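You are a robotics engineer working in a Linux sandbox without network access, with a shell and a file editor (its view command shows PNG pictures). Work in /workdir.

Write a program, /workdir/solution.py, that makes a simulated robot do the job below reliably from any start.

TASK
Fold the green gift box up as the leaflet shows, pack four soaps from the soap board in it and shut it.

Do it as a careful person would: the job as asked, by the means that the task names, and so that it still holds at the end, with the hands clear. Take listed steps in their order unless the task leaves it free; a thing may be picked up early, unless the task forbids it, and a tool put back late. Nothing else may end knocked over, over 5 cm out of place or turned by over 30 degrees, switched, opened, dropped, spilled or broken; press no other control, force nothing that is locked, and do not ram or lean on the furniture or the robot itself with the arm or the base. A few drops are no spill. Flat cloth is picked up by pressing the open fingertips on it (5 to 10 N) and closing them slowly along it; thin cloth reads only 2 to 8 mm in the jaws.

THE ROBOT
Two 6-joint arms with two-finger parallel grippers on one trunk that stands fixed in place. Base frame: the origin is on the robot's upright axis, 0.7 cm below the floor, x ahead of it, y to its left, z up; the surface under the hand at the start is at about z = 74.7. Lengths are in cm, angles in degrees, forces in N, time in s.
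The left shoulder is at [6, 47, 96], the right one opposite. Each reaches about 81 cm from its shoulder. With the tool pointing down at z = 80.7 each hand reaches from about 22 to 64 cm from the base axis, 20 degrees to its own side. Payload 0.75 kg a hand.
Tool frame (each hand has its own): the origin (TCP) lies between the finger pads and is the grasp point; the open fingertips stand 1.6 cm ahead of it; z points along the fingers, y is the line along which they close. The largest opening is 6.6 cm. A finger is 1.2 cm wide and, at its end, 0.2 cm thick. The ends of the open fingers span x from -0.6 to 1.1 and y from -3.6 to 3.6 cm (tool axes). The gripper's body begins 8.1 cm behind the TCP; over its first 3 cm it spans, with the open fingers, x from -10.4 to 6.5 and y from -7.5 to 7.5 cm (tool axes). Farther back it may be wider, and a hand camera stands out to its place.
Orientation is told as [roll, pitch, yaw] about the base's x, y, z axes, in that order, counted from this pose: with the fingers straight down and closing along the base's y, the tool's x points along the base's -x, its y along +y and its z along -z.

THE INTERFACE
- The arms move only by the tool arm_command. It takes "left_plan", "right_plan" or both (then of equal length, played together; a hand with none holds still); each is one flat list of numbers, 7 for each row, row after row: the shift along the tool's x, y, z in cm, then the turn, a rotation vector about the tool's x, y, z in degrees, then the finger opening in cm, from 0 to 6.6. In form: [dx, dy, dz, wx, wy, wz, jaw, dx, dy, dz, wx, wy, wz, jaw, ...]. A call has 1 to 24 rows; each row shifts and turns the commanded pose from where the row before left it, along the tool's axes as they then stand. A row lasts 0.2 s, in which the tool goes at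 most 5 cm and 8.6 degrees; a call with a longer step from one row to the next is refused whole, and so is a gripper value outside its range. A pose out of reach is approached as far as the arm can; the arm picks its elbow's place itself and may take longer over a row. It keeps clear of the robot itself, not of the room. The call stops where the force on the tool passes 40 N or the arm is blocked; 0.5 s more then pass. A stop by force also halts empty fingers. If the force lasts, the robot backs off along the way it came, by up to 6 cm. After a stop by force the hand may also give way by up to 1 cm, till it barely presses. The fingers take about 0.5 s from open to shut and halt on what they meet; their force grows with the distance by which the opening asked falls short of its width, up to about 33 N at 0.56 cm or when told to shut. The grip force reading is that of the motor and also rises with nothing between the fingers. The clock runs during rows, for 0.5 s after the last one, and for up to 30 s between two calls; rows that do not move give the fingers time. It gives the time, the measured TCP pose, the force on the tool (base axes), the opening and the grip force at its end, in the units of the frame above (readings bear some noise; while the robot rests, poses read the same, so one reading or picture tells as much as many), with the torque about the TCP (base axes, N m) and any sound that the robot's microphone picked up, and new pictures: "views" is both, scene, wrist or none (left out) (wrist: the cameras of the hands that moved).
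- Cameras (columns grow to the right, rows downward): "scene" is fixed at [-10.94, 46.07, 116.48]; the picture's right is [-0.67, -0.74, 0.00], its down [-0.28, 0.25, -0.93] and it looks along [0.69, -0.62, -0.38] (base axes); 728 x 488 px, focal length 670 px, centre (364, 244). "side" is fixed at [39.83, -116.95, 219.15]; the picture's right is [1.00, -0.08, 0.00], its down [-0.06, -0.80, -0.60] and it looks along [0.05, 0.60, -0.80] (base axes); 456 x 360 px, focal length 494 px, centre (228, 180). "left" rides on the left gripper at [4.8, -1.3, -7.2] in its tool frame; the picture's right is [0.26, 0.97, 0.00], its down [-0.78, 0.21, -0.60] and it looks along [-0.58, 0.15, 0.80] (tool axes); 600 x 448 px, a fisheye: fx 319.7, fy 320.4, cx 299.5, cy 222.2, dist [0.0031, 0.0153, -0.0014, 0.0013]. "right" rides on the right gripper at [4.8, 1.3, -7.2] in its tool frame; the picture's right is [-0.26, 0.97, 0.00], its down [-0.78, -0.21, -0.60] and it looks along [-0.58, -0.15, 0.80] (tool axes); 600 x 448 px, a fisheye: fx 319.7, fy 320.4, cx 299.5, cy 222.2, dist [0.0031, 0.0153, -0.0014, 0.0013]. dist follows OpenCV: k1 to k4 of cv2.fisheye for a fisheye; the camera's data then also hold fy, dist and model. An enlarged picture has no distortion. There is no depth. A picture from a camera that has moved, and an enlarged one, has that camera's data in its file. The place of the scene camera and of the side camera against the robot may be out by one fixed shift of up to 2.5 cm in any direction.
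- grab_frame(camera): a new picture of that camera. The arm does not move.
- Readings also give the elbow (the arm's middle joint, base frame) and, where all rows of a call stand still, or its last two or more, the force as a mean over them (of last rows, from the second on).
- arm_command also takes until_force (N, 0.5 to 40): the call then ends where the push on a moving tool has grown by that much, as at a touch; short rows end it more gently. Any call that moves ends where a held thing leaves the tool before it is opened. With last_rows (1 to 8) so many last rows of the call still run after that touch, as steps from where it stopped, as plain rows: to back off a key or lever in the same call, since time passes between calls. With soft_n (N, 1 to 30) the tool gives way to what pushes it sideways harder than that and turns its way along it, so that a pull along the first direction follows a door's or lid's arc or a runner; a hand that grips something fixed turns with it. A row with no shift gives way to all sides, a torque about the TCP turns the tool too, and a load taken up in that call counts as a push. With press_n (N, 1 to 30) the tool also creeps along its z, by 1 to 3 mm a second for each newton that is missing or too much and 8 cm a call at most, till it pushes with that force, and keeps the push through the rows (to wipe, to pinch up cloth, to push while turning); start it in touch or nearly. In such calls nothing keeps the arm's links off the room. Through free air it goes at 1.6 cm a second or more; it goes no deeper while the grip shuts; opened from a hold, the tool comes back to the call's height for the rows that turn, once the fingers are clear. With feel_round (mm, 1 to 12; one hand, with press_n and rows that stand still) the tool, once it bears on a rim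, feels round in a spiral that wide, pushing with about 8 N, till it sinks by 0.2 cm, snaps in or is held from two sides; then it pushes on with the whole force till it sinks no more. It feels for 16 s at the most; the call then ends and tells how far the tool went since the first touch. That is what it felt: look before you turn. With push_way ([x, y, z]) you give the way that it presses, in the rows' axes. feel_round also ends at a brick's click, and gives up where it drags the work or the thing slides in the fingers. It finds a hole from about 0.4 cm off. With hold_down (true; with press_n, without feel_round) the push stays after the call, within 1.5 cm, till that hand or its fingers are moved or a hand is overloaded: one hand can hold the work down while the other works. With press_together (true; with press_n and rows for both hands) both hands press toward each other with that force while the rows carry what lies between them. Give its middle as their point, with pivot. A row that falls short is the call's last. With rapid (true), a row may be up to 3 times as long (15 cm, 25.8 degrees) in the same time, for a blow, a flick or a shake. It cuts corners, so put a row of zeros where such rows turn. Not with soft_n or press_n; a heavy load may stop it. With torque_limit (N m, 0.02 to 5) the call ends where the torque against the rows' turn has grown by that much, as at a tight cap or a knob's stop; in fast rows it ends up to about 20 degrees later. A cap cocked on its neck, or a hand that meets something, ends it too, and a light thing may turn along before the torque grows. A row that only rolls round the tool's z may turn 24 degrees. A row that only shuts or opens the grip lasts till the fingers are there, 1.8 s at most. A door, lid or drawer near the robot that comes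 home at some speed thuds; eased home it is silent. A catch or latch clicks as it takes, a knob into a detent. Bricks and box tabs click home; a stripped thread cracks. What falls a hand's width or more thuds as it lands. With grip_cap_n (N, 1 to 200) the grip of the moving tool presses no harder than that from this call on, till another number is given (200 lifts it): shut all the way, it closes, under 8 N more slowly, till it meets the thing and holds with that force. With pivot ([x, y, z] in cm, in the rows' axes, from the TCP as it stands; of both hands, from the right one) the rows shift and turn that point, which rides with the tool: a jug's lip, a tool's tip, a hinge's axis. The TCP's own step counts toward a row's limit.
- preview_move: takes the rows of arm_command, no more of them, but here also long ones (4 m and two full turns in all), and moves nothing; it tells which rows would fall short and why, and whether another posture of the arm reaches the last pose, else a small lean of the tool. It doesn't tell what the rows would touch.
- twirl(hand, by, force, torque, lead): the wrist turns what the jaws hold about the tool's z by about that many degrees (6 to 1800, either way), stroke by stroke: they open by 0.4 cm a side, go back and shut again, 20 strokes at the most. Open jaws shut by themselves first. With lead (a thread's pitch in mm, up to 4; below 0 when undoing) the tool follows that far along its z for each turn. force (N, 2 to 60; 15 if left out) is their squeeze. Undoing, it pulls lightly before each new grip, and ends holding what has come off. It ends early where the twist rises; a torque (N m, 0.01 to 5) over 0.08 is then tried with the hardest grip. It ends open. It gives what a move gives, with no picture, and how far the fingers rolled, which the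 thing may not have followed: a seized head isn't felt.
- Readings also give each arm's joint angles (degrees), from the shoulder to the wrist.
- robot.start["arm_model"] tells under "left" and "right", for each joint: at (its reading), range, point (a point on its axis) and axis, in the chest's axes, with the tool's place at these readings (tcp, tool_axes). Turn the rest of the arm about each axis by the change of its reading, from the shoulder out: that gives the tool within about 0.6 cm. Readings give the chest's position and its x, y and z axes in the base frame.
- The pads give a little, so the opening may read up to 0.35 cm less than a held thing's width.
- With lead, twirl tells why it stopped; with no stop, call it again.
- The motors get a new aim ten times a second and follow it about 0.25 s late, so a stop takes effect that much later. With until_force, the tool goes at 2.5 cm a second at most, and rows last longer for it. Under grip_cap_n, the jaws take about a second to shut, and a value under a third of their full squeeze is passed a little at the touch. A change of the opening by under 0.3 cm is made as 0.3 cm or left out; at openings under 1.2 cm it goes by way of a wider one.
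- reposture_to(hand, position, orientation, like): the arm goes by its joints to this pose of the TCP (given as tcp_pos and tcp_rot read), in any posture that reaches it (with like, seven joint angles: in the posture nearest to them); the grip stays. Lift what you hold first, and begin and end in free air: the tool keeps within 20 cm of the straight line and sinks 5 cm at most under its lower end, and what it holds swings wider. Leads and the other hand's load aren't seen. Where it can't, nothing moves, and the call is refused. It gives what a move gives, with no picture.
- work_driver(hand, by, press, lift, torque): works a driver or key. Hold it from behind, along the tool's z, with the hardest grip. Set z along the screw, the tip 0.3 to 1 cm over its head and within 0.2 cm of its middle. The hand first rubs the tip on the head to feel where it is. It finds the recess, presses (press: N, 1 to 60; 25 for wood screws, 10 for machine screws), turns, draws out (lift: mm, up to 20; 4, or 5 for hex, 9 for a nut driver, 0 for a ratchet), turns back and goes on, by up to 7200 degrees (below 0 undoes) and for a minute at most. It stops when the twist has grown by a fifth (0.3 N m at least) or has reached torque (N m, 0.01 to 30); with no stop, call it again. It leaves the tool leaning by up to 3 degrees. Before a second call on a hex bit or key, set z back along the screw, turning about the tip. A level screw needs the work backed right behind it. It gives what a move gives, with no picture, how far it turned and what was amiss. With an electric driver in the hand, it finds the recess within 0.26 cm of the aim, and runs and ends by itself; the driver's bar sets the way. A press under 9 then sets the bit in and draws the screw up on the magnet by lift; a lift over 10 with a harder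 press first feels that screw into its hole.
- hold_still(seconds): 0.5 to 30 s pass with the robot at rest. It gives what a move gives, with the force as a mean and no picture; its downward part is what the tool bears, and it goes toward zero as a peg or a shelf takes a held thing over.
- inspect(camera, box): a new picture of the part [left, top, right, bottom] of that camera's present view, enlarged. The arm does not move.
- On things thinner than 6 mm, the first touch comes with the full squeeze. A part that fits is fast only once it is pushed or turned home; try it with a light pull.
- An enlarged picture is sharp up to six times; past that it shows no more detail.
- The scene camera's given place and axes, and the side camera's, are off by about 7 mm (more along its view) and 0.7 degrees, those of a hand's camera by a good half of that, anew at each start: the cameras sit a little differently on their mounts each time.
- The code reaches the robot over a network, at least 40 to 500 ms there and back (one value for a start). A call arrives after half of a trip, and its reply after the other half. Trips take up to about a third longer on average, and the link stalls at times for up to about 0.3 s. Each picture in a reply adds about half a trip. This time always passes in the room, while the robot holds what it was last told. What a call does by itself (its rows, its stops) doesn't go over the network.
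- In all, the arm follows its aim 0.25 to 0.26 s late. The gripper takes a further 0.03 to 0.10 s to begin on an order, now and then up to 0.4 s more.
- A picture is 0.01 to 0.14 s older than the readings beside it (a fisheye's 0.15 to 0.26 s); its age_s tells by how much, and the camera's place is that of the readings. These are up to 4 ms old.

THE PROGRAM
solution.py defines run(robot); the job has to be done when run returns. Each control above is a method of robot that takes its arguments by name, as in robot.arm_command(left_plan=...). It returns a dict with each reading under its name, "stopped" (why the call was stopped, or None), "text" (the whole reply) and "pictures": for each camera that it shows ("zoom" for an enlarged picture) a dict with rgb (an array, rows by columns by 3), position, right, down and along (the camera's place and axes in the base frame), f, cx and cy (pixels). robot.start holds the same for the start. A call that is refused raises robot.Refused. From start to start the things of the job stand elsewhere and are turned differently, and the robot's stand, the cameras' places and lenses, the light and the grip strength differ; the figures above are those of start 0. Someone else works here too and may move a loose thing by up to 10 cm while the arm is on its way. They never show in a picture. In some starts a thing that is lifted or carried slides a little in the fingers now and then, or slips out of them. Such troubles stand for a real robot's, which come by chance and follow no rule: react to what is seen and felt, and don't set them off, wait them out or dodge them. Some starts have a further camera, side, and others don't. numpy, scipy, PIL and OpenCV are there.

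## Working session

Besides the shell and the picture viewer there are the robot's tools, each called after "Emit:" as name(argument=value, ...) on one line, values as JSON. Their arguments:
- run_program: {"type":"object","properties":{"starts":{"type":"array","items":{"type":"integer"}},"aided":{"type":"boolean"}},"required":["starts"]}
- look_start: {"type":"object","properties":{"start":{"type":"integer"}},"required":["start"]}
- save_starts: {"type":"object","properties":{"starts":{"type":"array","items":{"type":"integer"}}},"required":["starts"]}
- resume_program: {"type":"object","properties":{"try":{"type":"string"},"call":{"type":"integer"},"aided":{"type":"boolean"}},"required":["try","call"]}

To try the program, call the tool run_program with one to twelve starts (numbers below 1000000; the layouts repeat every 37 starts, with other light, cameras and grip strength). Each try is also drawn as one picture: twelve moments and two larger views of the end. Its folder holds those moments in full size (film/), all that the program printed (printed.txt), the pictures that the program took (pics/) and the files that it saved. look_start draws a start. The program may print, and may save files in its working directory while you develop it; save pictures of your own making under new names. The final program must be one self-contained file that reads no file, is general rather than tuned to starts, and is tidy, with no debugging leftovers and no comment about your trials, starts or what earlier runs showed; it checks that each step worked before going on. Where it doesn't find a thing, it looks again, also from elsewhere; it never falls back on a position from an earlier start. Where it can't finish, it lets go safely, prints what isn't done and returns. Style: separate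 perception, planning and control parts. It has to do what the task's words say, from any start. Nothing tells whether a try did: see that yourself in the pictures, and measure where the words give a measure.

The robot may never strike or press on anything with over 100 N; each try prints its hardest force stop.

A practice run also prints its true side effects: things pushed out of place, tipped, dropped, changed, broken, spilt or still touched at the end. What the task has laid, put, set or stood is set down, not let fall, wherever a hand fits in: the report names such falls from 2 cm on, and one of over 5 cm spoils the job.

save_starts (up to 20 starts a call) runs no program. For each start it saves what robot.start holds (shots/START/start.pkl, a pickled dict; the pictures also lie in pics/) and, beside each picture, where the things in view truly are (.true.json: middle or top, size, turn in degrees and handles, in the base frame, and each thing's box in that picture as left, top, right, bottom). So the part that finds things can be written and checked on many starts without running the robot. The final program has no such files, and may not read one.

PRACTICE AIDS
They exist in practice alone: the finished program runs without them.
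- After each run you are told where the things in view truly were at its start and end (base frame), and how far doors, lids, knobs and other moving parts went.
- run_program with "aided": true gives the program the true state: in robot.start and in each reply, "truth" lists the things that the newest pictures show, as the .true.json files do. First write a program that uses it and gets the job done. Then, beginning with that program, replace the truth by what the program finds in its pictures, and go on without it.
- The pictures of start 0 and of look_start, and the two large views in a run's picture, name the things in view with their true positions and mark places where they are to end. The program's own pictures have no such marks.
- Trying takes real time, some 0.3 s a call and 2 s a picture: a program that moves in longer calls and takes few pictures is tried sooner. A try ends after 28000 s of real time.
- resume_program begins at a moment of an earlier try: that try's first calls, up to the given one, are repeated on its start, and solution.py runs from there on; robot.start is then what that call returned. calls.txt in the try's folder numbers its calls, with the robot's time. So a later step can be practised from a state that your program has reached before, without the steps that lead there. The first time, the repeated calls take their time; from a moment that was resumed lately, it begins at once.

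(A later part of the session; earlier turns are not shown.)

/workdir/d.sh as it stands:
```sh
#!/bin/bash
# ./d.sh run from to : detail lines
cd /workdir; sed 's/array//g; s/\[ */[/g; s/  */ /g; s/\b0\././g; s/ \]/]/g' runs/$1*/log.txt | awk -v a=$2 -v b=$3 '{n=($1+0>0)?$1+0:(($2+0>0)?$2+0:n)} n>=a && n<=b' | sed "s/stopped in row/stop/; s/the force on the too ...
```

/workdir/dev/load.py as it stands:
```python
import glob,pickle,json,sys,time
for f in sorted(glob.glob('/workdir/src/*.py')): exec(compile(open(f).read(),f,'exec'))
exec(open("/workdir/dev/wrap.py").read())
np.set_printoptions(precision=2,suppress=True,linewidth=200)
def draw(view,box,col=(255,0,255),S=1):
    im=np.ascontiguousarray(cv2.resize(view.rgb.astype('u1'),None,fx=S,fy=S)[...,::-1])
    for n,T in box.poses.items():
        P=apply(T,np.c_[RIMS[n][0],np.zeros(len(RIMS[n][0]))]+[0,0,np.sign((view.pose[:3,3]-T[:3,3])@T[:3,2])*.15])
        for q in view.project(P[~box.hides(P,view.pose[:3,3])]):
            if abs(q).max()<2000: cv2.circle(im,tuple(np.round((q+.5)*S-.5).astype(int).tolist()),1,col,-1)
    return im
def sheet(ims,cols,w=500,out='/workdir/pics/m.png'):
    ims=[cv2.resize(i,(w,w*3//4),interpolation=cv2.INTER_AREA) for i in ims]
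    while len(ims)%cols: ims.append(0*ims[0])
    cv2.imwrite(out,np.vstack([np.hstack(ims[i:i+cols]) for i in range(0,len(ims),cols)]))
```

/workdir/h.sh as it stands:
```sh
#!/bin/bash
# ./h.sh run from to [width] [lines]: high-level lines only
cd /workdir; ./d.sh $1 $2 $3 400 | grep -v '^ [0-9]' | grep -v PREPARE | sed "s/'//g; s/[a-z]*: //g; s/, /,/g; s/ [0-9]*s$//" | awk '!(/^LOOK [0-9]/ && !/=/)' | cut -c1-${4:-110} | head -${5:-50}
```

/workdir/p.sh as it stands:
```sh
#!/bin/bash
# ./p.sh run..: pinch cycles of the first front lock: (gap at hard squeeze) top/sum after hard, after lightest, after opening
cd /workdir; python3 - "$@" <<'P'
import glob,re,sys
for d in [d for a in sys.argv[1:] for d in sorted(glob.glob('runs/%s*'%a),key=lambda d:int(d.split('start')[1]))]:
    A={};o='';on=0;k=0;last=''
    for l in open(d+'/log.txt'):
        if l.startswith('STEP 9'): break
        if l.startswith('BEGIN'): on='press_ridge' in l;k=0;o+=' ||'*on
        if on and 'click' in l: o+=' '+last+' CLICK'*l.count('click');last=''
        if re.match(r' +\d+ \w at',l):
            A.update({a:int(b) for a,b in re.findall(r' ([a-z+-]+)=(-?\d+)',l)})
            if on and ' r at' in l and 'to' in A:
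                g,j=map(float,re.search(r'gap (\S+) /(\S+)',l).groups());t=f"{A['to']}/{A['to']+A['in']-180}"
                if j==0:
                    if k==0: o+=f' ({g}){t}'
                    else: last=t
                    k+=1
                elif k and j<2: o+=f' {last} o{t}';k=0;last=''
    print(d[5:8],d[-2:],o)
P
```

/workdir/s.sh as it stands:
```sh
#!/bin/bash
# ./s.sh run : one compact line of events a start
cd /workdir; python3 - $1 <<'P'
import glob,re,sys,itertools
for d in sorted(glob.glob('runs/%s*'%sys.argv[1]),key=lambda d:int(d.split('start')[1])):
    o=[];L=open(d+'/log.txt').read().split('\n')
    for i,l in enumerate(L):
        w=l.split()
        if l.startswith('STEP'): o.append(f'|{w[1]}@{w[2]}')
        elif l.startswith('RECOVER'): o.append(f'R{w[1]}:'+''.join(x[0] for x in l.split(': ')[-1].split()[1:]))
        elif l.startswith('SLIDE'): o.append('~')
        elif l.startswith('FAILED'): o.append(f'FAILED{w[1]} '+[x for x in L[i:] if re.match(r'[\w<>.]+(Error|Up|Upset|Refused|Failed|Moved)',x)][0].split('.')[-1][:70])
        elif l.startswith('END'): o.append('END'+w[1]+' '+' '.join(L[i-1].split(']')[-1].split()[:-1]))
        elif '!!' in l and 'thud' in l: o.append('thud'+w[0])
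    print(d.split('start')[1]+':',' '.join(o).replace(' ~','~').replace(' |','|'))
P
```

Emit:
run_program(starts=[54,46,28,41,15,38,64,37], aided=true)

```text
start 54: the program ran to its end; ended at 1454 s after 609 calls; force stops 0; side effects: none; picture: runs/093_start54/film.png
truly, at the start (base frame, cm): green gift box middle [32.0, -27.3, 74.5], turned 161.0 degrees; soap middle [52.8, 3.5, 76.2], turned -141.0 degrees; green gift box inside top [31.9, -27.4, 74.7], turned 161.0 degrees; soap middle [43.5, 15.5, 76.2], turned -140.0 degrees; soap middle [58.1, -2.0, 76.2], turned -144.0 degrees; soap middle [48.8, 10.0, 76.2], turned -145.0 degrees; soap board middle [50.8, 6.7, 74.8], turned -142.0 degrees; green gift box front wall middle [35.5, -16.9, 74.5], turned to -0.0 degrees (shut 90.0, open 0.0); green gift box wall top middle [36.5, -14.0, 74.5], turned to -0.0 degrees (shut 90.0, open 0.0); green gift box right front ear middle [23.7, -13.1, 74.5], turned to -0.0 degrees (shut 90.0, open 0.0); green gift box inner wall middle [37.5, -11.1, 74.5], turned to -0.0 degrees (shut 90.0, open 0.0); green gift box right side middle [20.2, -23.3, 74.5], turned to -0.0 degrees (shut 90.0, open 0.0); green gift box left front ear middle [47.2, -21.0, 74.5], turned to -0.0 degrees (shut 90.0, open 0.0); green gift box left side middle [43.8, -31.2, 74.5], turned to 0.0 degrees (shut 90.0, open 0.0); green gift box back wall middle [28.5, -37.6, 74.5], turned to -0.0 degrees (shut 90.0, open 0.0); green gift box right back ear middle [16.8, -33.5, 74.5], turned to 0.0 degrees (shut 90.0, open 0.0)
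truly, at the end (base frame, cm): green gift box middle [35.1, -21.4, 74.5], turned 179.0 degrees; soap middle [52.8, 3.5, 76.2], turned -141.0 degrees; green gift box inside top [35.1, -21.6, 74.7], turned 179.0 degrees; soap middle [43.5, 15.5, 76.2], turned -140.0 degrees; soap middle [58.1, -2.0, 76.2], turned -144.0 degrees; soap middle [48.8, 10.0, 76.2], turned -145.0 degrees; green gift box lid middle [34.7, -42.7, 74.5], turned to -0.0 degrees (shut 90.0, open 0.0); green gift box lid flap middle [34.5, -52.7, 74.5], turned to 0.1 degrees (shut 90.0, open 0.0); green gift box right lid wing middle [23.4, -42.9, 74.5], turned to 0.3 degrees (shut 90.0, open 0.0); green gift box right back ear middle [28.2, -29.2, 77.3], turned to 89.1 degrees (shut 90.0, open 0.0); green gift box left lid wing middle [46.0, -43.3, 74.5], turned to 0.5 degrees (shut 90.0, open 0.0); green gift box left back ear middle [41.7, -29.6, 77.3], turned to 85.3 degrees (shut 90.0, open 0.0); green gift box back wall middle [34.9, -32.3, 74.5], turned to -0.0 degrees (shut 90.0, open 0.0); green gift box right side middle [25.4, -21.2, 77.3], turned to 88.9 degrees (shut 90.0, open 0.0); gift box leaflet middle [65.4, -44.6, 87.6], turned -106.0 degrees; green gift box left side middle [44.8, -21.6, 77.3], turned to 88.8 degrees (shut 90.0, open 0.0)
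truly, parts that move: green gift box front wall turns from 90 (shut) to 0 (open) degrees: -0 at the start, -2 to 90.5 on the way, 89.5 at the end; green gift box wall top turns from 90 (shut) to 0 (open) degrees: -0 at the start, -0.2 to 83.9 on the way, 83.9 at the end; green gift box right front ear turns from 90 (shut) to 0 (open) degrees: -0 at the start, -16.5 to 150.5 on the way, 89.7 at the end; green gift box inner wall turns from 90 (shut) to 0 (open) degrees: -0 at the start, -0 to 129.2 on the way, 95.3 at the end; green gift box right side turns from 90 (shut) to 0 (open) degrees: -0 at the start, -0 to 145.2 on the way, 88.9 at the end; green gift box left front ear turns from 90 (shut) to 0 (open) degrees: -0 at the start, -51.9 to 148.6 on the way, 89.9 at the end; green gift box left side turns from 90 (shut) to 0 (open) degrees: 0 at the start, 0 to 155.1 on the way, 88.8 at the end; green gift box back wall turns from 90 (shut) to 0 (open) degrees: -0 at the start, -2.6 to 0.6 on the way, -0 at the end

start 46: the program ran to its end; ended at 1348 s after 620 calls; force stops 1, the hardest at 40 N; side effects: none; picture: runs/093_start46/film.png
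truly, at the start (base frame, cm): green gift box middle [36.2, -20.9, 74.6], turned 148.0 degrees; soap middle [54.6, 5.6, 76.2], turned 30.0 degrees; green gift box inside top [36.1, -21.0, 74.7], turned 148.0 degrees; soap middle [47.5, 19.1, 76.2], turned 29.0 degrees; soap middle [50.4, 12.0, 76.2], turned 25.0 degrees; soap middle [43.3, 25.4, 76.2], turned 26.0 degrees; green gift box front wall middle [42.0, -11.6, 74.6], turned to -0.0 degrees (shut 90.0, open 0.0); green gift box wall top middle [43.6, -9.0, 74.6], turned to -0.0 degrees (shut 90.0, open 0.0); green gift box inner wall middle [45.2, -6.4, 74.6], turned to -0.0 degrees (shut 90.0, open 0.0); green gift box right front ear middle [31.3, -5.2, 74.6], turned to -0.0 degrees (shut 90.0, open 0.0); green gift box right side middle [25.6, -14.3, 74.6], turned to -0.0 degrees (shut 90.0, open 0.0); green gift box left front ear middle [52.4, -18.3, 74.6], turned to -0.0 degrees (shut 90.0, open 0.0); green gift box left side middle [46.7, -27.4, 74.6], turned to -0.0 degrees (shut 90.0, open 0.0); soap board middle [48.9, 15.5, 74.8], turned 28.0 degrees; green gift box back wall middle [30.4, -30.2, 74.6], turned to -0.0 degrees (shut 90.0, open 0.0); green gift box right back ear middle [20.0, -23.5, 74.6], turned to 0.0 degrees (shut 90.0, open 0.0)
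truly, at the end (base frame, cm): green gift box middle [37.6, -23.7, 74.6], turned 166.0 degrees; soap middle [55.0, 5.9, 76.2], turned 31.0 degrees; green gift box inside top [37.5, -23.9, 74.7], turned 166.0 degrees; soap middle [47.7, 19.2, 76.2], turned 30.0 degrees; soap middle [50.7, 12.2, 76.2], turned 26.0 degrees; soap middle [43.3, 25.5, 76.2], turned 27.0 degrees; green gift box lid middle [32.4, -44.4, 74.6], turned to -0.0 degrees (shut 90.0, open 0.0); green gift box lid flap middle [30.1, -54.0, 74.6], turned to 0.3 degrees (shut 90.0, open 0.0); green gift box right lid wing middle [21.4, -42.0, 74.6], turned to 0.1 degrees (shut 90.0, open 0.0); green gift box right back ear middle [29.1, -29.7, 77.4], turned to 89.2 degrees (shut 90.0, open 0.0); green gift box left back ear middle [42.2, -33.1, 77.4], turned to 86.1 degrees (shut 90.0, open 0.0); green gift box back wall middle [34.9, -34.3, 74.6], turned to 0.0 degrees (shut 90.0, open 0.0); green gift box left lid wing middle [43.4, -47.4, 74.6], turned to 0.2 degrees (shut 90.0, open 0.0); green gift box right side middle [28.2, -21.4, 77.3], turned to 89.4 degrees (shut 90.0, open 0.0); green gift box left side middle [47.0, -26.0, 77.3], turned to 88.7 degrees (shut 90.0, open 0.0); green gift box wall top middle [39.5, -16.1, 80.1], turned to 81.9 degrees (shut 90.0, open 0.0)
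truly, parts that move: green gift box front wall turns from 90 (shut) to 0 (open) degrees: -0 at the start, -1.4 to 90.5 on the way, 89.6 at the end; green gift box wall top turns from 90 (shut) to 0 (open) degrees: -0 at the start, -0.1 to 81.9 on the way, 81.9 at the end; green gift box inner wall turns from 90 (shut) to 0 (open) degrees: -0 at the start, -0 to 126.9 on the way, 97.3 at the end; green gift box right front ear turns from 90 (shut) to 0 (open) degrees: -0 at the start, -33.3 to 143.1 on the way, 89.6 at the end; green gift box right side turns from 90 (shut) to 0 (open) degrees: -0 at the start, -0 to 149.8 on the way, 89.4 at the end; green gift box left front ear turns from 90 (shut) to 0 (open) degrees: -0 at the start, -41.2 to 140.3 on the way, 89.9 at the end; green gift box left side turns from 90 (shut) to 0 (open) degrees: -0 at the start, -0 to 152 on the way, 88.7 at the end; green gift box back wall turns from 90 (shut) to 0 (open) degrees: -0 at the start, -1.7 to 0.3 on the way, 0 at the end

start 28: the program ran to its end; ended at 1741 s after 817 calls; force stops 1, the hardest at 42 N; side effects: none; picture: runs/093_start28/film.png
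truly, at the start (base frame, cm): green gift box middle [33.6, -17.0, 74.9], turned 172.0 degrees; soap middle [47.5, 8.7, 76.6], turned -52.0 degrees; green gift box inside top [33.6, -17.2, 75.1], turned 172.0 degrees; soap middle [65.5, 22.8, 76.6], turned -56.0 degrees; soap middle [59.8, 17.6, 76.6], turned -53.0 degrees; soap middle [53.2, 13.8, 76.6], turned -57.0 degrees; green gift box left side middle [45.9, -18.8, 74.9], turned to 0.0 degrees (shut 90.0, open 0.0); green gift box back wall middle [32.1, -27.8, 74.9], turned to -0.0 degrees (shut 90.0, open 0.0); green gift box left back ear middle [44.4, -29.4, 74.9], turned to 0.0 degrees (shut 90.0, open 0.0); green gift box front wall middle [35.1, -6.2, 74.9], turned to -0.0 degrees (shut 90.0, open 0.0); green gift box left front ear middle [47.4, -8.1, 74.9], turned to -0.0 degrees (shut 90.0, open 0.0); green gift box wall top middle [35.6, -3.1, 74.9], turned to -0.0 degrees (shut 90.0, open 0.0); green gift box right side middle [21.3, -15.3, 74.9], turned to 0.0 degrees (shut 90.0, open 0.0); green gift box right back ear middle [19.8, -25.9, 74.9], turned to 0.0 degrees (shut 90.0, open 0.0); green gift box inner wall middle [36.0, -0.1, 74.9], turned to 0.0 degrees (shut 90.0, open 0.0); green gift box lid middle [30.6, -38.1, 74.9], turned to 0.0 degrees (shut 90.0, open 0.0)
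truly, at the end (base frame, cm): green gift box middle [32.3, -11.3, 74.9], turned 153.0 degrees; soap middle [47.6, 9.4, 76.6], turned -53.0 degrees; green gift box inside top [32.3, -11.5, 75.1], turned 153.0 degrees; soap middle [65.8, 23.2, 76.6], turned -57.0 degrees; soap middle [60.0, 18.2, 76.6], turned -54.0 degrees; soap middle [53.4, 14.4, 76.6], turned -58.0 degrees; green gift box left lid wing middle [32.6, -35.8, 74.9], turned to 0.2 degrees (shut 90.0, open 0.0); green gift box lid flap middle [18.1, -39.2, 74.9], turned to 0.1 degrees (shut 90.0, open 0.0); green gift box lid middle [22.6, -30.3, 74.9], turned to -0.0 degrees (shut 90.0, open 0.0); gift box leaflet middle [58.8, -43.0, 88.0], turned -121.0 degrees; green gift box left back ear middle [34.7, -21.5, 77.7], turned to 86.7 degrees (shut 90.0, open 0.0); green gift box back wall middle [27.4, -21.1, 74.9], turned to -0.0 degrees (shut 90.0, open 0.0); green gift box right lid wing middle [12.4, -25.5, 74.9], turned to 0.1 degrees (shut 90.0, open 0.0); green gift box right back ear middle [22.5, -15.6, 77.7], turned to 81.0 degrees (shut 90.0, open 0.0); green gift box left side middle [41.0, -15.7, 77.7], turned to 88.9 degrees (shut 90.0, open 0.0)
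truly, parts that move: green gift box left side turns from 90 (shut) to 0 (open) degrees: 0 at the start, 0 to 144.4 on the way, 88.9 at the end; green gift box back wall turns from 90 (shut) to 0 (open) degrees: -0 at the start, -2.3 to 0.8 on the way, -0 at the end; green gift box left back ear turns from 90 (shut) to 0 (open) degrees: 0 at the start, -18.5 to 148.4 on the way, 86.7 at the end; green gift box front wall turns from 90 (shut) to 0 (open) degrees: -0 at the start, -3.1 to 112.9 on the way, 89.5 at the end; green gift box left front ear turns from 90 (shut) to 0 (open) degrees: -0 at the start, -18.3 to 152.9 on the way, 89.6 at the end; green gift box wall top turns from 90 (shut) to 0 (open) degrees: -0 at the start, -0.7 to 83.8 on the way, 83.6 at the end; green gift box right side turns from 90 (shut) to 0 (open) degrees: 0 at the start, 0 to 146.7 on the way, 88.9 at the end; green gift box right back ear turns from 90 (shut) to 0 (open) degrees: 0 at the start, -24.7 to 138.4 on the way, 81 at the end

start 41: the program ran to its end; ended at 1142 s after 498 calls; force stops 0; side effects: none; picture: runs/093_start41/film.png
truly, at the start (base frame, cm): green gift box middle [42.7, -7.5, 73.4], turned 177.0 degrees; soap middle [38.5, 33.1, 75.1], turned -148.0 degrees; green gift box inside top [42.7, -7.6, 73.6], turned 177.0 degrees; soap middle [47.3, 20.7, 75.1], turned -147.0 degrees; soap middle [42.3, 26.4, 75.1], turned -144.0 degrees; soap middle [33.5, 38.8, 75.1], turned -143.0 degrees; soap board middle [40.4, 29.7, 73.7], turned -145.0 degrees; green gift box right side middle [30.3, -6.8, 73.4], turned to 0.0 degrees (shut 90.0, open 0.0); green gift box right front ear middle [30.9, 4.0, 73.4], turned to -0.0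 degrees (shut 90.0, open 0.0); green gift box right back ear middle [29.7, -17.5, 73.4], turned to 0.0 degrees (shut 90.0, open 0.0); green gift box inner wall middle [43.7, 9.6, 73.4], turned to -0.0 degrees (shut 90.0, open 0.0); green gift box wall top middle [43.5, 6.5, 73.4], turned to -0.0 degrees (shut 90.0, open 0.0); green gift box front wall middle [43.3, 3.4, 73.4], turned to -0.0 degrees (shut 90.0, open 0.0); green gift box back wall middle [42.0, -18.4, 73.4], turned to -0.0 degrees (shut 90.0, open 0.0); green gift box right lid wing middle [30.1, -28.5, 73.4], turned to 0.0 degrees (shut 90.0, open 0.0); green gift box left side middle [55.1, -8.2, 73.4], turned to 0.0 degrees (shut 90.0, open 0.0)
truly, at the end (base frame, cm): green gift box middle [38.4, -23.5, 73.4], turned 177.0 degrees; soap middle [38.5, 33.1, 75.1], turned -148.0 degrees; green gift box inside top [38.4, -23.7, 73.6], turned 177.0 degrees; soap middle [47.3, 20.7, 75.1], turned -147.0 degrees; soap middle [42.3, 26.4, 75.1], turned -144.0 degrees; soap middle [33.5, 38.8, 75.1], turned -143.0 degrees; green gift box right lid wing middle [26.0, -44.6, 73.4], turned to 0.1 degrees (shut 90.0, open 0.0); green gift box right back ear middle [31.2, -31.1, 76.3], turned to 88.6 degrees (shut 90.0, open 0.0); green gift box lid middle [37.3, -44.8, 73.4], turned to -0.0 degrees (shut 90.0, open 0.0); green gift box lid flap middle [36.8, -54.8, 73.4], turned to 0.0 degrees (shut 90.0, open 0.0); green gift box back wall middle [37.8, -34.5, 73.4], turned to 0.0 degrees (shut 90.0, open 0.0); green gift box left back ear middle [44.8, -31.8, 76.3], turned to 87.2 degrees (shut 90.0, open 0.0); green gift box left lid wing middle [48.6, -45.7, 73.5], turned to 0.9 degrees (shut 90.0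, open 0.0); green gift box right side middle [28.7, -23.1, 76.2], turned to 88.8 degrees (shut 90.0, open 0.0); soap board middle [40.4, 29.7, 73.7], turned -145.0 degrees; green gift box left side middle [48.1, -24.0, 76.2], turned to 88.7 degrees (shut 90.0, open 0.0)
truly, parts that move: green gift box right side turns from 90 (shut) to 0 (open) degrees: 0 at the start, 0 to 146.8 on the way, 88.8 at the end; green gift box right front ear turns from 90 (shut) to 0 (open) degrees: -0 at the start, -24.4 to 140.8 on the way, 89.6 at the end; green gift box right back ear turns from 90 (shut) to 0 (open) degrees: 0 at the start, -24.6 to 150.1 on the way, 88.6 at the end; green gift box inner wall turns from 90 (shut) to 0 (open) degrees: -0 at the start, -0 to 127.1 on the way, 98.7 at the end; green gift box wall top turns from 90 (shut) to 0 (open) degrees: -0 at the start, -0.1 to 80.5 on the way, 80.4 at the end; green gift box front wall turns from 90 (shut) to 0 (open) degrees: -0 at the start, -1.1 to 90.5 on the way, 89.6 at the end; green gift box back wall turns from 90 (shut) to 0 (open) degrees: -0 at the start, -1.6 to 0.3 on the way, 0 at the end; green gift box right lid wing turns from 90 (shut) to 0 (open) degrees: 0 at the start, 0 to 0.2 on the way, 0.1 at the end

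start 15: the program ran to its end; ended at 196 s after 89 calls; force stops 0; side effects: none; picture: runs/093_start15/film.png
truly, at the start (base frame, cm): green gift box middle [56.1, -18.6, 74.1], turned -108.0 degrees; soap middle [41.9, 16.9, 75.7], turned 130.0 degrees; green gift box inside top [56.3, -18.7, 74.2], turned -108.0 degrees; soap middle [35.9, 12.2, 75.7], turned 134.0 degrees; soap middle [46.9, 22.7, 75.7], turned 135.0 degrees; soap middle [30.9, 6.4, 75.7], turned 131.0 degrees; soap board middle [38.9, 14.5, 74.3], turned 133.0 degrees; green gift box inner wall middle [39.9, -13.5, 74.1], turned to -0.0 degrees (shut 90.0, open 0.0); green gift box wall top middle [42.7, -14.4, 74.1], turned to -0.0 degrees (shut 90.0, open 0.0); green gift box front wall middle [45.7, -15.3, 74.1], turned to -0.0 degrees (shut 90.0, open 0.0); green gift box right front ear middle [42.1, -27.2, 74.1], turned to -0.0 degrees (shut 90.0, open 0.0); green gift box left front ear middle [49.6, -3.6, 74.1], turned to -0.0 degrees (shut 90.0, open 0.0); orange towel middle [59.3, 43.0, 76.6], its own corners [[70.5, 36.8, 74.1], [55.3, 40.9, 74.3], [60.0, 48.7, 77.7], [66.9, 39.2, 78.2]], 17% lying open; green gift box right side middle [52.3, -30.5, 74.1], turned to 0.0 degrees (shut 90.0, open 0.0); green gift box left side middle [59.9, -6.8, 74.1], turned to 0.0 degrees (shut 90.0, open 0.0)
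truly, at the end (base frame, cm): green gift box middle [54.4, -20.4, 74.1], turned -108.0 degrees; soap middle [41.9, 16.9, 75.7], turned 130.0 degrees; green gift box inside top [54.6, -20.4, 74.2], turned -108.0 degrees; soap middle [35.9, 12.2, 75.7], turned 134.0 degrees; soap middle [46.9, 22.7, 75.7], turned 135.0 degrees; soap middle [30.9, 6.4, 75.7], turned 131.0 degrees; green gift box right front ear middle [40.4, -28.9, 74.1], turned to 0.0 degrees (shut 90.0, open 0.0); green gift box right side middle [50.6, -32.2, 74.1], turned to 0.0 degrees (shut 90.0, open 0.0); orange towel middle [59.3, 43.0, 76.6], its own corners [[70.5, 36.8, 74.1], [55.3, 40.9, 74.3], [60.0, 48.7, 77.7], [66.9, 39.2, 78.2]], 17% lying open
truly, parts that move: green gift box inner wall turns from 90 (shut) to 0 (open) degrees: -0 at the start, -0 to -0 on the way, -0 at the end; green gift box wall top turns from 90 (shut) to 0 (open) degrees: -0 at the start, -0 to -0 on the way, -0 at the end; green gift box front wall turns from 90 (shut) to 0 (open) degrees: -0 at the start, -0 to 0.2 on the way, 0.2 at the end; green gift box right front ear turns from 90 (shut) to 0 (open) degrees: -0 at the start, -0 to -0 on the way, 0 at the end; green gift box left front ear turns from 90 (shut) to 0 (open) degrees: -0 at the start, -0 to -0 on the way, -0 at the end; green gift box right side turns from 90 (shut) to 0 (open) degrees: 0 at the start, 0 to 0 on the way, 0 at the end; green gift box left side turns from 90 (shut) to 0 (open) degrees: 0 at the start, 0 to 0 on the way, 0 at the end; green gift box right back ear turns from 90 (shut) to 0 (open) degrees: 0 at the start, 0 to 0 on the way, 0 at the end

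start 38: the program ran to its end; ended at 1197 s after 573 calls; force stops 0; side effects: none; picture: runs/093_start38/film.png
truly, at the start (base frame, cm): green gift box middle [46.8, -15.2, 74.2], turned 160.0 degrees; soap middle [40.1, 18.5, 75.8], turned 116.0 degrees; green gift box inside top [46.8, -15.4, 74.3], turned 160.0 degrees; soap middle [53.8, 25.0, 75.8], turned 117.0 degrees; soap middle [47.3, 21.0, 75.8], turned 112.0 degrees; soap middle [33.6, 14.5, 75.8], turned 113.0 degrees; soap board middle [43.7, 19.8, 74.4], turned 115.0 degrees; green gift box right side middle [35.2, -11.0, 74.2], turned to 0.0 degrees (shut 90.0, open 0.0); green gift box right front ear middle [38.9, -0.9, 74.2], turned to -0.0 degrees (shut 90.0, open 0.0); green gift box right back ear middle [31.5, -21.1, 74.2], turned to 0.0 degrees (shut 90.0, open 0.0); green gift box front wall middle [50.6, -5.0, 74.2], turned to -0.0 degrees (shut 90.0, open 0.0); green gift box inner wall middle [52.7, 0.8, 74.2], turned to -0.0 degrees (shut 90.0, open 0.0); green gift box back wall middle [43.1, -25.5, 74.2], turned to -0.0 degrees (shut 90.0, open 0.0); green gift box wall top middle [51.7, -2.1, 74.2], turned to -0.0 degrees (shut 90.0, open 0.0); green gift box right lid wing middle [28.7, -31.7, 74.2], turned to 0.0 degrees (shut 90.0, open 0.0); green gift box lid middle [39.5, -35.3, 74.2], turned to -0.0 degrees (shut 90.0, open 0.0)
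truly, at the end (base frame, cm): green gift box middle [42.7, -14.9, 74.2], turned -160.0 degrees; soap middle [40.1, 18.5, 75.8], turned 116.0 degrees; green gift box inside top [42.8, -15.1, 74.3], turned -160.0 degrees; soap middle [53.8, 25.0, 75.8], turned 117.0 degrees; soap middle [47.3, 21.0, 75.8], turned 112.0 degrees; soap middle [33.5, 14.6, 75.8], turned 113.0 degrees; green gift box right lid wing middle [39.3, -39.1, 74.2], turned to 0.3 degrees (shut 90.0, open 0.0); green gift box right back ear middle [39.0, -24.8, 77.0], turned to 85.3 degrees (shut 90.0, open 0.0); green gift box lid middle [49.9, -35.0, 74.2], turned to -0.0 degrees (shut 90.0, open 0.0); green gift box lid flap middle [53.2, -44.4, 74.2], turned to 0.1 degrees (shut 90.0, open 0.0); green gift box right side middle [33.6, -18.2, 76.9], turned to 88.8 degrees (shut 90.0, open 0.0); green gift box back wall middle [46.4, -25.2, 74.2], turned to 0.0 degrees (shut 90.0, open 0.0); green gift box left back ear middle [51.8, -20.2, 77.0], turned to 86.6 degrees (shut 90.0, open 0.0); soap board middle [43.7, 19.8, 74.4], turned 115.0 degrees
truly, parts that move: green gift box right side turns from 90 (shut) to 0 (open) degrees: 0 at the start, 0 to 144.2 on the way, 88.8 at the end; green gift box right front ear turns from 90 (shut) to 0 (open) degrees: -0 at the start, -17.6 to 140.5 on the way, 89.6 at the end; green gift box right back ear turns from 90 (shut) to 0 (open) degrees: 0 at the start, -17.9 to 144.9 on the way, 85.3 at the end; green gift box front wall turns from 90 (shut) to 0 (open) degrees: -0 at the start, -0.7 to 90.5 on the way, 89.5 at the end; green gift box inner wall turns from 90 (shut) to 0 (open) degrees: -0 at the start, -0 to 124.5 on the way, 97.5 at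 the end; green gift box back wall turns from 90 (shut) to 0 (open) degrees: -0 at the start, -3.1 to 0.5 on the way, 0 at the end; green gift box wall top turns from 90 (shut) to 0 (open) degrees: -0 at the start, -0.1 to 81.7 on the way, 81.7 at the end; green gift box right lid wing turns from 90 (shut) to 0 (open) degrees: 0 at the start, 0 to 0.3 on the way, 0.3 at the end

start 64: the program ran to its end; ended at 1570 s after 655 calls; force stops 1, the hardest at 40 N; side effects: none; picture: runs/093_start64/film.png
truly, at the start (base frame, cm): green gift box middle [41.7, -25.2, 74.0], turned -175.0 degrees; soap middle [41.7, 3.5, 75.6], turned -161.0 degrees; green gift box inside top [41.7, -25.4, 74.1], turned -175.0 degrees; soap middle [32.7, 24.4, 75.6], turned -157.0 degrees; soap middle [38.2, 10.3, 75.6], turned -158.0 degrees; soap middle [36.2, 17.7, 75.6], turned -162.0 degrees; green gift box back wall middle [42.7, -36.1, 74.0], turned to -0.0 degrees (shut 90.0, open 0.0); green gift box left side middle [54.1, -24.0, 74.0], turned to 0.0 degrees (shut 90.0, open 0.0); green gift box front wall middle [40.6, -14.3, 74.0], turned to -0.0 degrees (shut 90.0, open 0.0); green gift box right side middle [29.3, -26.4, 74.0], turned to 0.0 degrees (shut 90.0, open 0.0); green gift box wall top middle [40.4, -11.3, 74.0], turned to -0.0 degrees (shut 90.0, open 0.0); green gift box left back ear middle [55.1, -34.7, 74.0], turned to 0.0 degrees (shut 90.0, open 0.0); green gift box right back ear middle [30.4, -37.1, 74.0], turned to 0.0 degrees (shut 90.0, open 0.0); green gift box left front ear middle [53.0, -13.3, 74.0], turned to -0.0 degrees (shut 90.0, open 0.0); green gift box right front ear middle [28.3, -15.7, 74.0], turned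 to -0.0 degrees (shut 90.0, open 0.0); green gift box inner wall middle [40.1, -8.2, 74.0], turned to -0.0 degrees (shut 90.0, open 0.0)
truly, at the end (base frame, cm): green gift box middle [39.2, -15.0, 74.0], turned -170.0 degrees; soap middle [41.7, 3.5, 75.6], turned -161.0 degrees; green gift box inside top [39.2, -15.2, 74.2], turned -170.0 degrees; soap middle [32.7, 24.4, 75.6], turned -157.0 degrees; soap middle [38.2, 10.3, 75.6], turned -158.0 degrees; soap middle [36.2, 17.7, 75.6], turned -162.0 degrees; green gift box right lid wing middle [31.9, -38.3, 74.0], turned to 0.2 degrees (shut 90.0, open 0.0); green gift box lid flap middle [44.7, -45.8, 74.0], turned to 0.0 degrees (shut 90.0, open 0.0); green gift box lid middle [42.9, -36.0, 74.0], turned to 0.0 degrees (shut 90.0, open 0.0); green gift box right back ear middle [33.9, -24.0, 76.8], turned to 87.5 degrees (shut 90.0, open 0.0); green gift box back wall middle [41.1, -25.7, 74.0], turned to -0.0 degrees (shut 90.0, open 0.0); green gift box right side middle [29.6, -16.7, 76.8], turned to 88.8 degrees (shut 90.0, open 0.0); green gift box left back ear middle [47.2, -21.7, 76.8], turned to 86.6 degrees (shut 90.0, open 0.0); green gift box left lid wing middle [54.1, -34.3, 74.0], turned to 0.0 degrees (shut 90.0, open 0.0)
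truly, parts that move: green gift box back wall turns from 90 (shut) to 0 (open) degrees: -0 at the start, -2 to 0.2 on the way, -0 at the end; green gift box left side turns from 90 (shut) to 0 (open) degrees: 0 at the start, 0 to 143 on the way, 88.9 at the end; green gift box front wall turns from 90 (shut) to 0 (open) degrees: -0 at the start, -2.1 to 90.5 on the way, 89.5 at the end; green gift box right side turns from 90 (shut) to 0 (open) degrees: 0 at the start, 0 to 142 on the way, 88.8 at the end; green gift box wall top turns from 90 (shut) to 0 (open) degrees: -0 at the start, -0.1 to 82.7 on the way, 82.7 at the end; green gift box left back ear turns from 90 (shut) to 0 (open) degrees: 0 at the start, -14.5 to 147 on the way, 86.6 at the end; green gift box right back ear turns from 90 (shut) to 0 (open) degrees: 0 at the start, -12.4 to 148.7 on the way, 87.5 at the end; green gift box left front ear turns from 90 (shut) to 0 (open) degrees: -0 at the start, -14.3 to 135.5 on the way, 89.1 at the end

start 37: the program ran to its end; ended at 1231 s after 620 calls; force stops 0; side effects: none; picture: runs/093_start37/film.png
truly, at the start (base frame, cm): green gift box middle [52.2, -22.2, 75.1], turned -165.0 degrees; soap middle [45.3, 19.5, 76.7], turned 131.0 degrees; green gift box inside top [52.2, -22.3, 75.2], turned -165.0 degrees; soap middle [39.3, 14.8, 76.7], turned 135.0 degrees; soap middle [50.1, 25.4, 76.7], turned 136.0 degrees; soap middle [34.4, 8.9, 76.7], turned 132.0 degrees; green gift box right front ear middle [37.4, -14.9, 75.1], turned to -0.0 degrees (shut 90.0, open 0.0); soap board middle [42.3, 17.1, 75.3], turned 134.0 degrees; green gift box right side middle [40.2, -25.3, 75.1], turned to 0.0 degrees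 (shut 90.0, open 0.0); green gift box wall top middle [48.6, -8.6, 75.1], turned to -0.0 degrees (shut 90.0, open 0.0); green gift box inner wall middle [47.8, -5.7, 75.1], turned to -0.0 degrees (shut 90.0, open 0.0); green gift box front wall middle [49.4, -11.6, 75.1], turned to -0.0 degrees (shut 90.0, open 0.0); green gift box right back ear middle [42.9, -35.7, 75.1], turned to 0.0 degrees (shut 90.0, open 0.0); green gift box left front ear middle [61.4, -8.6, 75.1], turned to -0.0 degrees (shut 90.0, open 0.0); green gift box back wall middle [55.0, -32.7, 75.1], turned to -0.0 degrees (shut 90.0, open 0.0); green gift box left side middle [64.2, -19.0, 75.1], turned to 0.0 degrees (shut 90.0, open 0.0)
truly, at the end (base frame, cm): green gift box middle [41.9, -17.9, 75.1], turned -157.0 degrees; soap middle [45.3, 19.5, 76.7], turned 131.0 degrees; green gift box inside top [42.0, -18.0, 75.2], turned -157.0 degrees; soap middle [39.3, 14.8, 76.7], turned 135.0 degrees; soap middle [50.1, 25.4, 76.7], turned 136.0 degrees; soap middle [34.4, 8.9, 76.7], turned 132.0 degrees; green gift box right lid wing middle [39.9, -42.2, 75.1], turned to 0.1 degrees (shut 90.0, open 0.0); green gift box right back ear middle [38.7, -27.8, 77.9], turned to 88.6 degrees (shut 90.0, open 0.0); green gift box right side middle [33.0, -21.6, 77.8], turned to 88.8 degrees (shut 90.0, open 0.0); green gift box lid middle [50.2, -37.5, 75.1], turned to -0.0 degrees (shut 90.0, open 0.0); green gift box lid flap middle [54.1, -46.7, 75.1], turned to 0.3 degrees (shut 90.0, open 0.0); green gift box back wall middle [46.2, -27.9, 75.1], turned to 0.0 degrees (shut 90.0, open 0.0); green gift box left back ear middle [51.3, -22.6, 77.9], turned to 85.8 degrees (shut 90.0, open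 0.0); soap board middle [42.3, 17.1, 75.3], turned 134.0 degrees; green gift box wall top middle [38.9, -10.6, 80.6], turned to 82.3 degrees (shut 90.0, open 0.0)
truly, parts that move: green gift box right front ear turns from 90 (shut) to 0 (open) degrees: -0 at the start, -27.8 to 142.9 on the way, 89.6 at the end; green gift box right side turns from 90 (shut) to 0 (open) degrees: 0 at the start, 0 to 148.3 on the way, 88.8 at the end; green gift box wall top turns from 90 (shut) to 0 (open) degrees: -0 at the start, -0.1 to 82.3 on the way, 82.3 at the end; green gift box inner wall turns from 90 (shut) to 0 (open) degrees: -0 at the start, -0 to 125.8 on the way, 96.9 at the end; green gift box front wall turns from 90 (shut) to 0 (open) degrees: -0 at the start, -1.6 to 90.5 on the way, 89.5 at the end; green gift box right back ear turns from 90 (shut) to 0 (open) degrees: 0 at the start, -28 to 150.8 on the way, 88.6 at the end; green gift box left front ear turns from 90 (shut) to 0 (open) degrees: -0 at the start, -22.6 to 136.3 on the way, 89.6 at the end; green gift box back wall turns from 90 (shut) to 0 (open) degrees: -0 at the start, -2 to 0.4 on the way, 0 at the end
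```

```bash
cd /workdir && cat /tmp/pk.txt | sed 's/  */ /g; s/\[ /[/g'; ./s.sh 093; ./p.sh 093 | cut -c1-260; ./h.sh 093_start15 70 90 150
```

```text
37 [40 -13 18] 0.2>1.8 |l0[28 2],r0 |l0[28 2],r0 |l0[28 2],r0 |l0[28 2],r0
41 [39 -18 -13] -2.4>1.8 |l0[28 0],r0 |l0[28 0],r0 |l0[28 0],r0 |l0[28 0],r0
42 [37 -14 10] -0.2>1.8 |l0[28 2],r0 |l0[28 2],r0 |l0[28 2],r0 |l0[28 2],r0
43 [35 -15 7] -0.1>1.8 |r24[39 -18] |l0[28 2],r0 |l0[28 2],r0 |l0[28 2],r0
44 [41 -15 11] 0.0>1.6 |l0[32 0],r0 |l0[32 0],r0 |l12[32 -2],r0 |l36[32 -2],r0
46 [36 -16 -8] -0.8>1.8 |l-36/-20[28 0],r0 |l0[28 2],r0 |l0[28 2],r0 |l0[28 2],r0
49 [34 -13 0] 0.2>1.8 |l0[30 4],r-24 |l0[28 4],r0 |l0[28 4],r0 |l0[28 4],r0
57 [39 -13 23] 0.0>1.7 |l0[32 2],r0 |l0[32 2],r0 |l0[32 2],r0 |l12[34 0],r0
63 [36 -19 4] 0.0>1.3 |r0[41 -22] |r24[32 -23] |l0[29 4],r0 |l-24[30 -6],r0
64 [33 -14 -1] 0.9>1.8 |r24[37 -18] |l0[28 2],r0 |l0[28 2],r0 |l0[28 2],r0
15 [47 -20 -12] -3.0>1.4 |r-24[50 -24] |l12[38 -2],r0 |l12[38 -2],r0 |l12[38 -2],r0
27 [34 -16 -2] 0.9>1.8 |r24[38 -19] |l0[28 2],r0 |l0[28 2],r0 |l0[28 2],r0
28 [37 -17 -15] -1.9>1.8 |l0[28 0],r0 |l-12[30 0],r0 |l-24[30 0],r0 |l-36[30 0],r0
29 [35 -16 -13] -1.0>1.8 |r48/20[52 -36],r0 |l24/-20[30 0],r0 |l0[30 2],r0 |l0[30 2],r0
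30 [33 -15 -3] -0.5>1.8 |l0[28 2],r0 |l24[28 2],r0 |l0[28 2],r0 |l0[28 2],r0
31 [36 -18 -6] -0.0>1.3 |l0[32 -2],r0 |l0[32 -2],r0 |l0[32 -2],r0 |l-12[34 -4],r0
32 [33 -22 -10] 0.2>1.4 |r24[36 -26] |r12[28 -24] |r24[37 -20] |r12[29 -19]
33 [37 -18 -19] -3.3>1.8 |l12[30 -2],r0 |l0[28 2],r0 |l0[28 2],r0 |l0[28 2],r0
34 [39 -18 0] 0.1>1.6 |l0[28 -2],r0 |l0[28 -2],r0 |l0[28 -2],r0 |l0[28 -2],r0
35 [39 -14 13] 0.0>1.6 |r36[43 -16] |l36/-20[32 0],r0 |l0[32 0],r0 |l0[32 2],r0
36 [36 -14 7] -0.3>1.8 |l0[30 0],r0 |l0[28 2],r0 |l36/20[32 0],r0 |l0[28 2],r0
11 [34 -20 0] 0.3>1.5 |r-12[38 -23] |l0[28 -4],r0 |l0[28 -4],r0 |l24[28 -4],r0
14 [39 -18 -15] -3.1>1.8 |l0[28 2],r-12 |l0[28 2],r0 |l-24[28 0],r0 |l0[28 2],r0
17 [34 -16 -2] -0.4>1.8 |r36[38 -20] |r36[30 -19] |l0[30 0],r0 |l0[28 0],r0
19 [42 -14 4] -0.8>1.8 |l0[28 2],r0 |l0[28 2],r0 |l0[28 2],r0 |l0[28 2],r0
21 [38 -20 -25] -3.0>1.7 |l-36/-22/-11[30 -2],r0 |l-12[30 0],r0 |l0[30 0],r0 |l0[30 0],r0
22 [38 -17 -10] -1.4>1.8 |l0[28 2],r0 |l0[28 2],r0 |l0[28 0],r0 |l24[28 2],r0
23 [41 -15 -2] -1.4>1.8 |l0[30 0],r0 |l0[30 2],r0 |l0[30 2],r0 |l0[30 2],r0
24 [35 -17 3] -0.2>1.5 |r24[39 -20] |l0[32 -2],r0 |l0[32 -2],r0 |l0[32 -2],r0
15: |0@0|1@77~~ FAILED88 GiveUp: the hands have no room
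28: |0@0|1@81|2@172~|3@292~~|4@368~~|5@420|6@444~|7@482~~|8@554 R583:5<~ R651:aws R724:a END814 
37: |0@0|1@77~|2@164~~|3@266~|4@350|5@378|6@404|7@429|8@476~ R527:a END618 
38: |0@0|1@81|2@171|3@247~|4@285~|5@323|6@349|7@375~|8@420~ R480:a END571 
41: |0@0|1@81~|2@168~|3@245~|4@284~|5@323|6@347|7@373~|8@432 END495 
46: |0@0|1@78|2@153~|3@242~|4@282~|5@319|6@343|7@394~|8@454~ R522:aws END617 
54: |0@0|1@80|2@155~|3@261~|4@299~|5@337|6@363~|7@402|8@448 R492:a END606 
64: |0@0|1@78|2@168~ R221:aws|3@272~|4@358|5@381|6@406~|7@444|8@491~ R548:a~ END653 
093 15 
093 28  || || (0.87)59/-1 || (0.85)69/0 71/0 o78/-1  CLICK CLICK (0.85)82/1 82/0 o84/0
093 37  || (0.89)58/0 || (0.86)70/0 71/0 o79/-1  CLICK CLICK (0.86)81/0 81/0 o82/0
093 38  || (0.84)59/-1 || (0.84)63/0 64/0 o66/-2 (0.84)71/0 73/0 CLICK CLICK  o81/-1
093 41  || (1.39)47/-10 54/-7 o62/-11 (0.92)68/0 71/0 CLICK CLICK  o80/-1
093 46  || (1.32)46/-10 56/-6 o60/-12 (1.26)64/-6 || (0.84)70/0 70/0 o75/-1  CLICK CLICK (0.84)81/0 82/1 o82/-1
093 54  || (0.97)57/-2 || (0.85)62/0 64/-1 o67/-5 (1.22)70/-4 70/0 o77/-1  CLICK CLICK (0.87)82/1 82/0 o84/0
093 64  || (0.83)60/0 || (0.83)61/-1 65/0 o71/1  CLICK CLICK (0.85)82/0 82/0 o83/1
SOAPS 77 [29.4 24.2 .7 58.6] [16.2 31.5 .7 58.7] [23.2 28.6 .7 62.] [36.5 21.3 .6 63.]
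SLIDE [56.1 -18.6 74. 72.5] [53.1 -26.6 74. 97.5]
BEGIN 77 right pin {(-4,-4,0),8,15,-160,0}
SLIDE [54.4 -20.3 74. 72.4] [52.9 -28.3 74. 102.4]
FAILED 88 t(*self.cell.prepare(plans(self.cell.box)))
 ~~~~~~~~~~~~~~~~~^^^^^^^^^^^^^^^^^^^^^^
 File "solution.py",line 2454,in <lambda>
 old = getattr(cls,name); setattr(cls,name,lambda s,*a,**f(old,s,*a,**k))
 ~^^^^^^^^^^^^^^^^^
 File "solution.py",line 2510,in _
 ~~~^^^^^^^^^^
 File "solution.py",line 2082,in prepare
 raise GiveUp("the hands have no room")
<run_path>.GiveUthe hands have no room
```

```bash
cd /workdir && ./d.sh 093_start46 519 522 140; grep -A3 "RECOVER 583" runs/093_start28/log.txt | head -2 | cut -c1-200; ./d.sh 093_start28 560 583 170 | sed "s/'//g" | tail -22; ./f.sh 093_start28 2 | tail -1 | cut -c1-400
```

```text
 520 l at [-6.1 6. 5.3] e [-.1 .3 -.6] F [-7 7 3] gap .0 /.0 24.1 in=117 to=63 ba=0 e-+=90 e++=90 B=[37.6 -22.5 -7.3] tilt=0
522 !! ['stop 9 (left hand):  at 40 N 
 522 l at [-6.1 6. 5.6] e [. . .] F [-3 2 2] gap .0 /.0 .1 to=62 B=[37.5 -22.4 -7.9]
RECOVER 522 <run_path>.Upset: the arm was stopped
RECOVER 583 <run_path>.Moved
  584 r at [ 4.7 11.3  2.5] e [-0.  -0.4 -0.7] F [-1 -3 -3] gap 6.55 /6.6 0.1 s-=84 in=16 fr=84 B=[ 30.3 -19.5 -43.1]
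 560 r at [-3.9 -3.9 .3] e [.1 . .1] F [2 3 21] gap .0 /.0 6.6 
BEGIN 560 left roll_front {u: -6.5, flip: 1, ease: 0}
 561 l at [-6.2 21. 8.4] e [.3 -.1 .4] F [-2 2 2] gap .0 /.0 .1 B=[33.6 -16.8 -8.7]
LOOK 564 [33.3 -16.9 -8.8] [. -.1 .1] 0s
 565 l at [-6.5 20.2 1.2] e [. . .2] F [-3 4 3] gap .0 /.0 .0 
 566 l at [-6.3 6.6 8.1] e [.1 -.7 1.8] F [-4 6 15] gap 4.99 /4.6 8.0 s-=82 in=22 fr=89 e++=90 e-+=90 B=[33.6 -16.9 -8.9]
 566 r at [-3.9 -4. .3] e [.1 -. .] F [4 -2 21] gap .0 /.0 6.4 
LOOK 570 [33. -17.1 -8.4] [-.3 -.1 .7] fr=74(89) 2s
 571 l at [-6. 5.4 8.] e [.5 -1.2 4.9] F [-7 9 34] gap 5.15 /5.0 5.9 s-=73 s+=71 in=12 to=1 fr=102 e-+=149
 572 r at [-3.3 -4.2 11.4] e [-.2 .1 .2] F [-1 0 -4] gap .0 /.0 6.4 s-=69 s+=68 to=0 fr=104 e-+=143
BEGIN 572 right squeeze_front {u: 6.5, flip: 1, lean: 24}
 573 r at [6.6 7.3 11.6] e [.1 -. -.1] F [-5 -5 1] gap 5.27 /5.3 .0 s-=67 s+=67 e-+=139
LOOK 576 [33.3 -17.1 -9.] [-. -.1 -.] 1s
 577 r at [6.7 8.1 7.3] e [.1 .6 1.1] F [3 8 11] gap 5.11 /5.3 .0 s-=65 s+=65 in=8 to=-1 fr=108 e++=150 e-+=150 B=[33. -17.1 -13.3]
 578 r at [6.4 7.5 3.8] e [-.1 .5 .] F [3 9 11] gap 3.43 /3.6 .1 s-=57 s+=57 in=-1 to=0 fr=113 e++=153 e-+=153 B=[32.5 -17.1 -16.8]
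 579 l at [-7.1 10.2 9.8] e [-.2 -.1 -.4] F [5 -7 -4] gap 5.68 /5.6 .0 s-=82 s+=69 in=15 to=2 fr=89 e--=81 e++=90 e-+=90 B=[30.5 -17.8 -35.7]
BEGIN 579 left press_ridge {u: -6, flip: 1, lean: 50, force: 22}
 580 l at [-6.1 9.5 12.1] e [-.1 .1 -.4] F [6 -5 -3] gap 1.79 /.0 .0 fr=88 B=[30.5 -17.9 -36.1]
LOOK 583 [30. -18.2 -36.2] [-.2 -.2 .1] 1s
RECOVER 583 <run_path>.Moved
 @630 u- s69,81 e90,90 l1:62/2/17s+69s-81 l2:94/10/42s+71s-81e++103e-+126 l19:95/12/61s+74s-80e++108e-+125 r-4:94/12/67s+75s-79e++109e-+121 | r-2:94/12/72s+77s-79e++110e-+119 r10:94/12/76s+78s-79e++110e-+117 STOPr r5:93/11/80s+79s-80e++110e-+114 leftl
```

```bash
cd /workdir && cat dev/map2.py; sed -n '/^class Room/,$p' src/40_room.py; ls runs/093_start15 runs/087_start15 | head -30 | tr '\n' ' '; grep -E "SLIDE|STEP" runs/087_start15/log.txt | head -8 | cut -c1-100
```

```text
exec(open('/workdir/dev/load.py').read())
# top view: rectified picture with obstacle and table outlines
ims=[];S=4
for n in sys.argv[1:]:
    c,F,truth=undump(sorted(glob.glob(f'runs/*_start{n}/cell.pkl'))[-1]);c.chart(c.views);R=c.room
    x,y=np.meshgrid(np.arange(90,10,-1/S),np.arange(45,-85,-1/S),indexing='ij');P=np.stack([x,y,0*x+R.table],-1)
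    C=np.array([v.colours(v.project(P)) for v in c.views]);C[is_dark(C)]=np.nan
    import warnings;warnings.simplefilter('ignore');im=np.ascontiguousarray(np.nan_to_num(np.nanmedian(C,0)).clip(0,255).astype('u1')[...,::-1])
    for m,col in ((R.support(P)>0,(255,255,0)),(R.clearance(P)<0,(0,255,255)),(R.clearance(P+5*EZ)<0,(0,0,255)),(R.clearance(P+14*EZ)<0,(255,0,255))):
        cv2.drawContours(im,cv2.findContours(m.astype('u1'),cv2.RETR_LIST,cv2.CHAIN_APPROX_NONE)[0],-1,col,1)
    cv2.putText(im,n,(5,20),0,.7,(255,255,255),2);ims.append(im)
while len(ims)%2: ims.append(0*im)
cv2.imwrite('pics/m.png',np.vstack([np.hstack(ims[i:i+2]) for i in range(0,len(ims),2)]))
class Room:
    """The table, and how far each point is from the things on it and from the robot's trunk."""

    def __init__(self, table, top, heights):
        self.table, self.corner = table, MAP_CORNER + EZ * table
        x, y, z = np.indices(MAP_SHAPE) + self.corner[:, None, None, None]
        trunk = (x < TRUNK_X) & (z > table + 2.5) & (z < TRUNK_Z) | (np.hypot(x - 6, np.abs(y) - 47) < 11)
        self.distances = depth_within(~trunk & (z - table > heights[..., None] - 0.5))
        self.depths = depth_within(top)

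    def _cells(self, points):
        return tuple(np.moveaxis(np.clip(points - self.corner + 0.5, 0, np.subtract(MAP_SHAPE, 1)).astype(int), -1, 0))

    def clearance(self, points):
        return self.distances[self._cells(points)]

    def support(self, points):
        """How far points lie inside the table's edge."""
        return self.depths[self._cells(points)[:2]]

    def spare(self, kin, poses, jaw, fingers=True, push=0.0):
        """The room that an arm has at each pose, in cm; below 0 it cannot be there.

        A push is made by aiming deeper, and that aim has to be clear of the trunk as well.
        """
        q, reach = kin.postures(poses)
        joints = np.minimum(q - kin.limits[:, 0], kin.limits[:, 1] - q).min(-1)
        room = np.min([reach - 0.8, (joints - 6) / 4, (q[:, 4] - 12) / 4], 0)
        reached = room > -1
        points = apply_each(poses[reached], hand_points(jaw))
        housing, tips = points[:, -len(HOUSING_POINTS):], points[:, [0, len(FINGER.corners)]]
        footing = np.where(tips[..., 2] < self.table + 0.7, self.support(tips) - 1, 9)
        trunk = np.maximum(housing[..., 0] - TRUNK_X - 0.05 * push, housing[..., 2] - TRUNK_Z - 0.3 * push)
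        room[reached] = np.minimum(room[reached], trunk.min(-1) if push else 9)
        room[reached] = np.min([room[reached], footing.min(-1), 4 * (housing[..., 2].min(-1) - self.table - 0.5),
                                self.clearance(points if fingers else housing).min(-1) - 0.3], 0)
        return room


runs/087_start15: calls.txt cell.pkl film film.png log.txt look0077.pkl look0085.pkl look0089.pkl look0100.pkl look0104.pkl look0115.pkl look0119.pkl look0130.pkl look0135.pkl look0142.pkl look0147.pkl look0158.pkl look0162.pkl look0169.pkl look0173.pkl look0185.pkl look0189.pkl look0200.pkl look0205.pkl look0213.pkl look0218.pkl look0229.pkl look0234.pkl look0245.pkl STEP 0 0 find the blank [] real 0
STEP 1 73 raise the sides [('side', 1), 172, 83, 72] real 170
SLIDE [ 56.1 -18.6  74.   72.5] [ 54.6 -28.6  74.   72.5]
SLIDE [ 54.5 -27.5  74.   72.9] [ 54.5 -27.5  74.   87.9]
SLIDE [ 54.  -28.7  74.   76.8] [ 54.  -26.7  74.   76.8]
SLIDE [ 53.5 -27.9  74.   78.4] [ 55.  -27.9  74.   78.4]
STEP 2 200 raise the sides [('side', -1), 172, 83, 72] real 467
SLIDE [ 54.9 -28.6  74.   78.6] [ 56.4 -22.6  74.   78.6]
```

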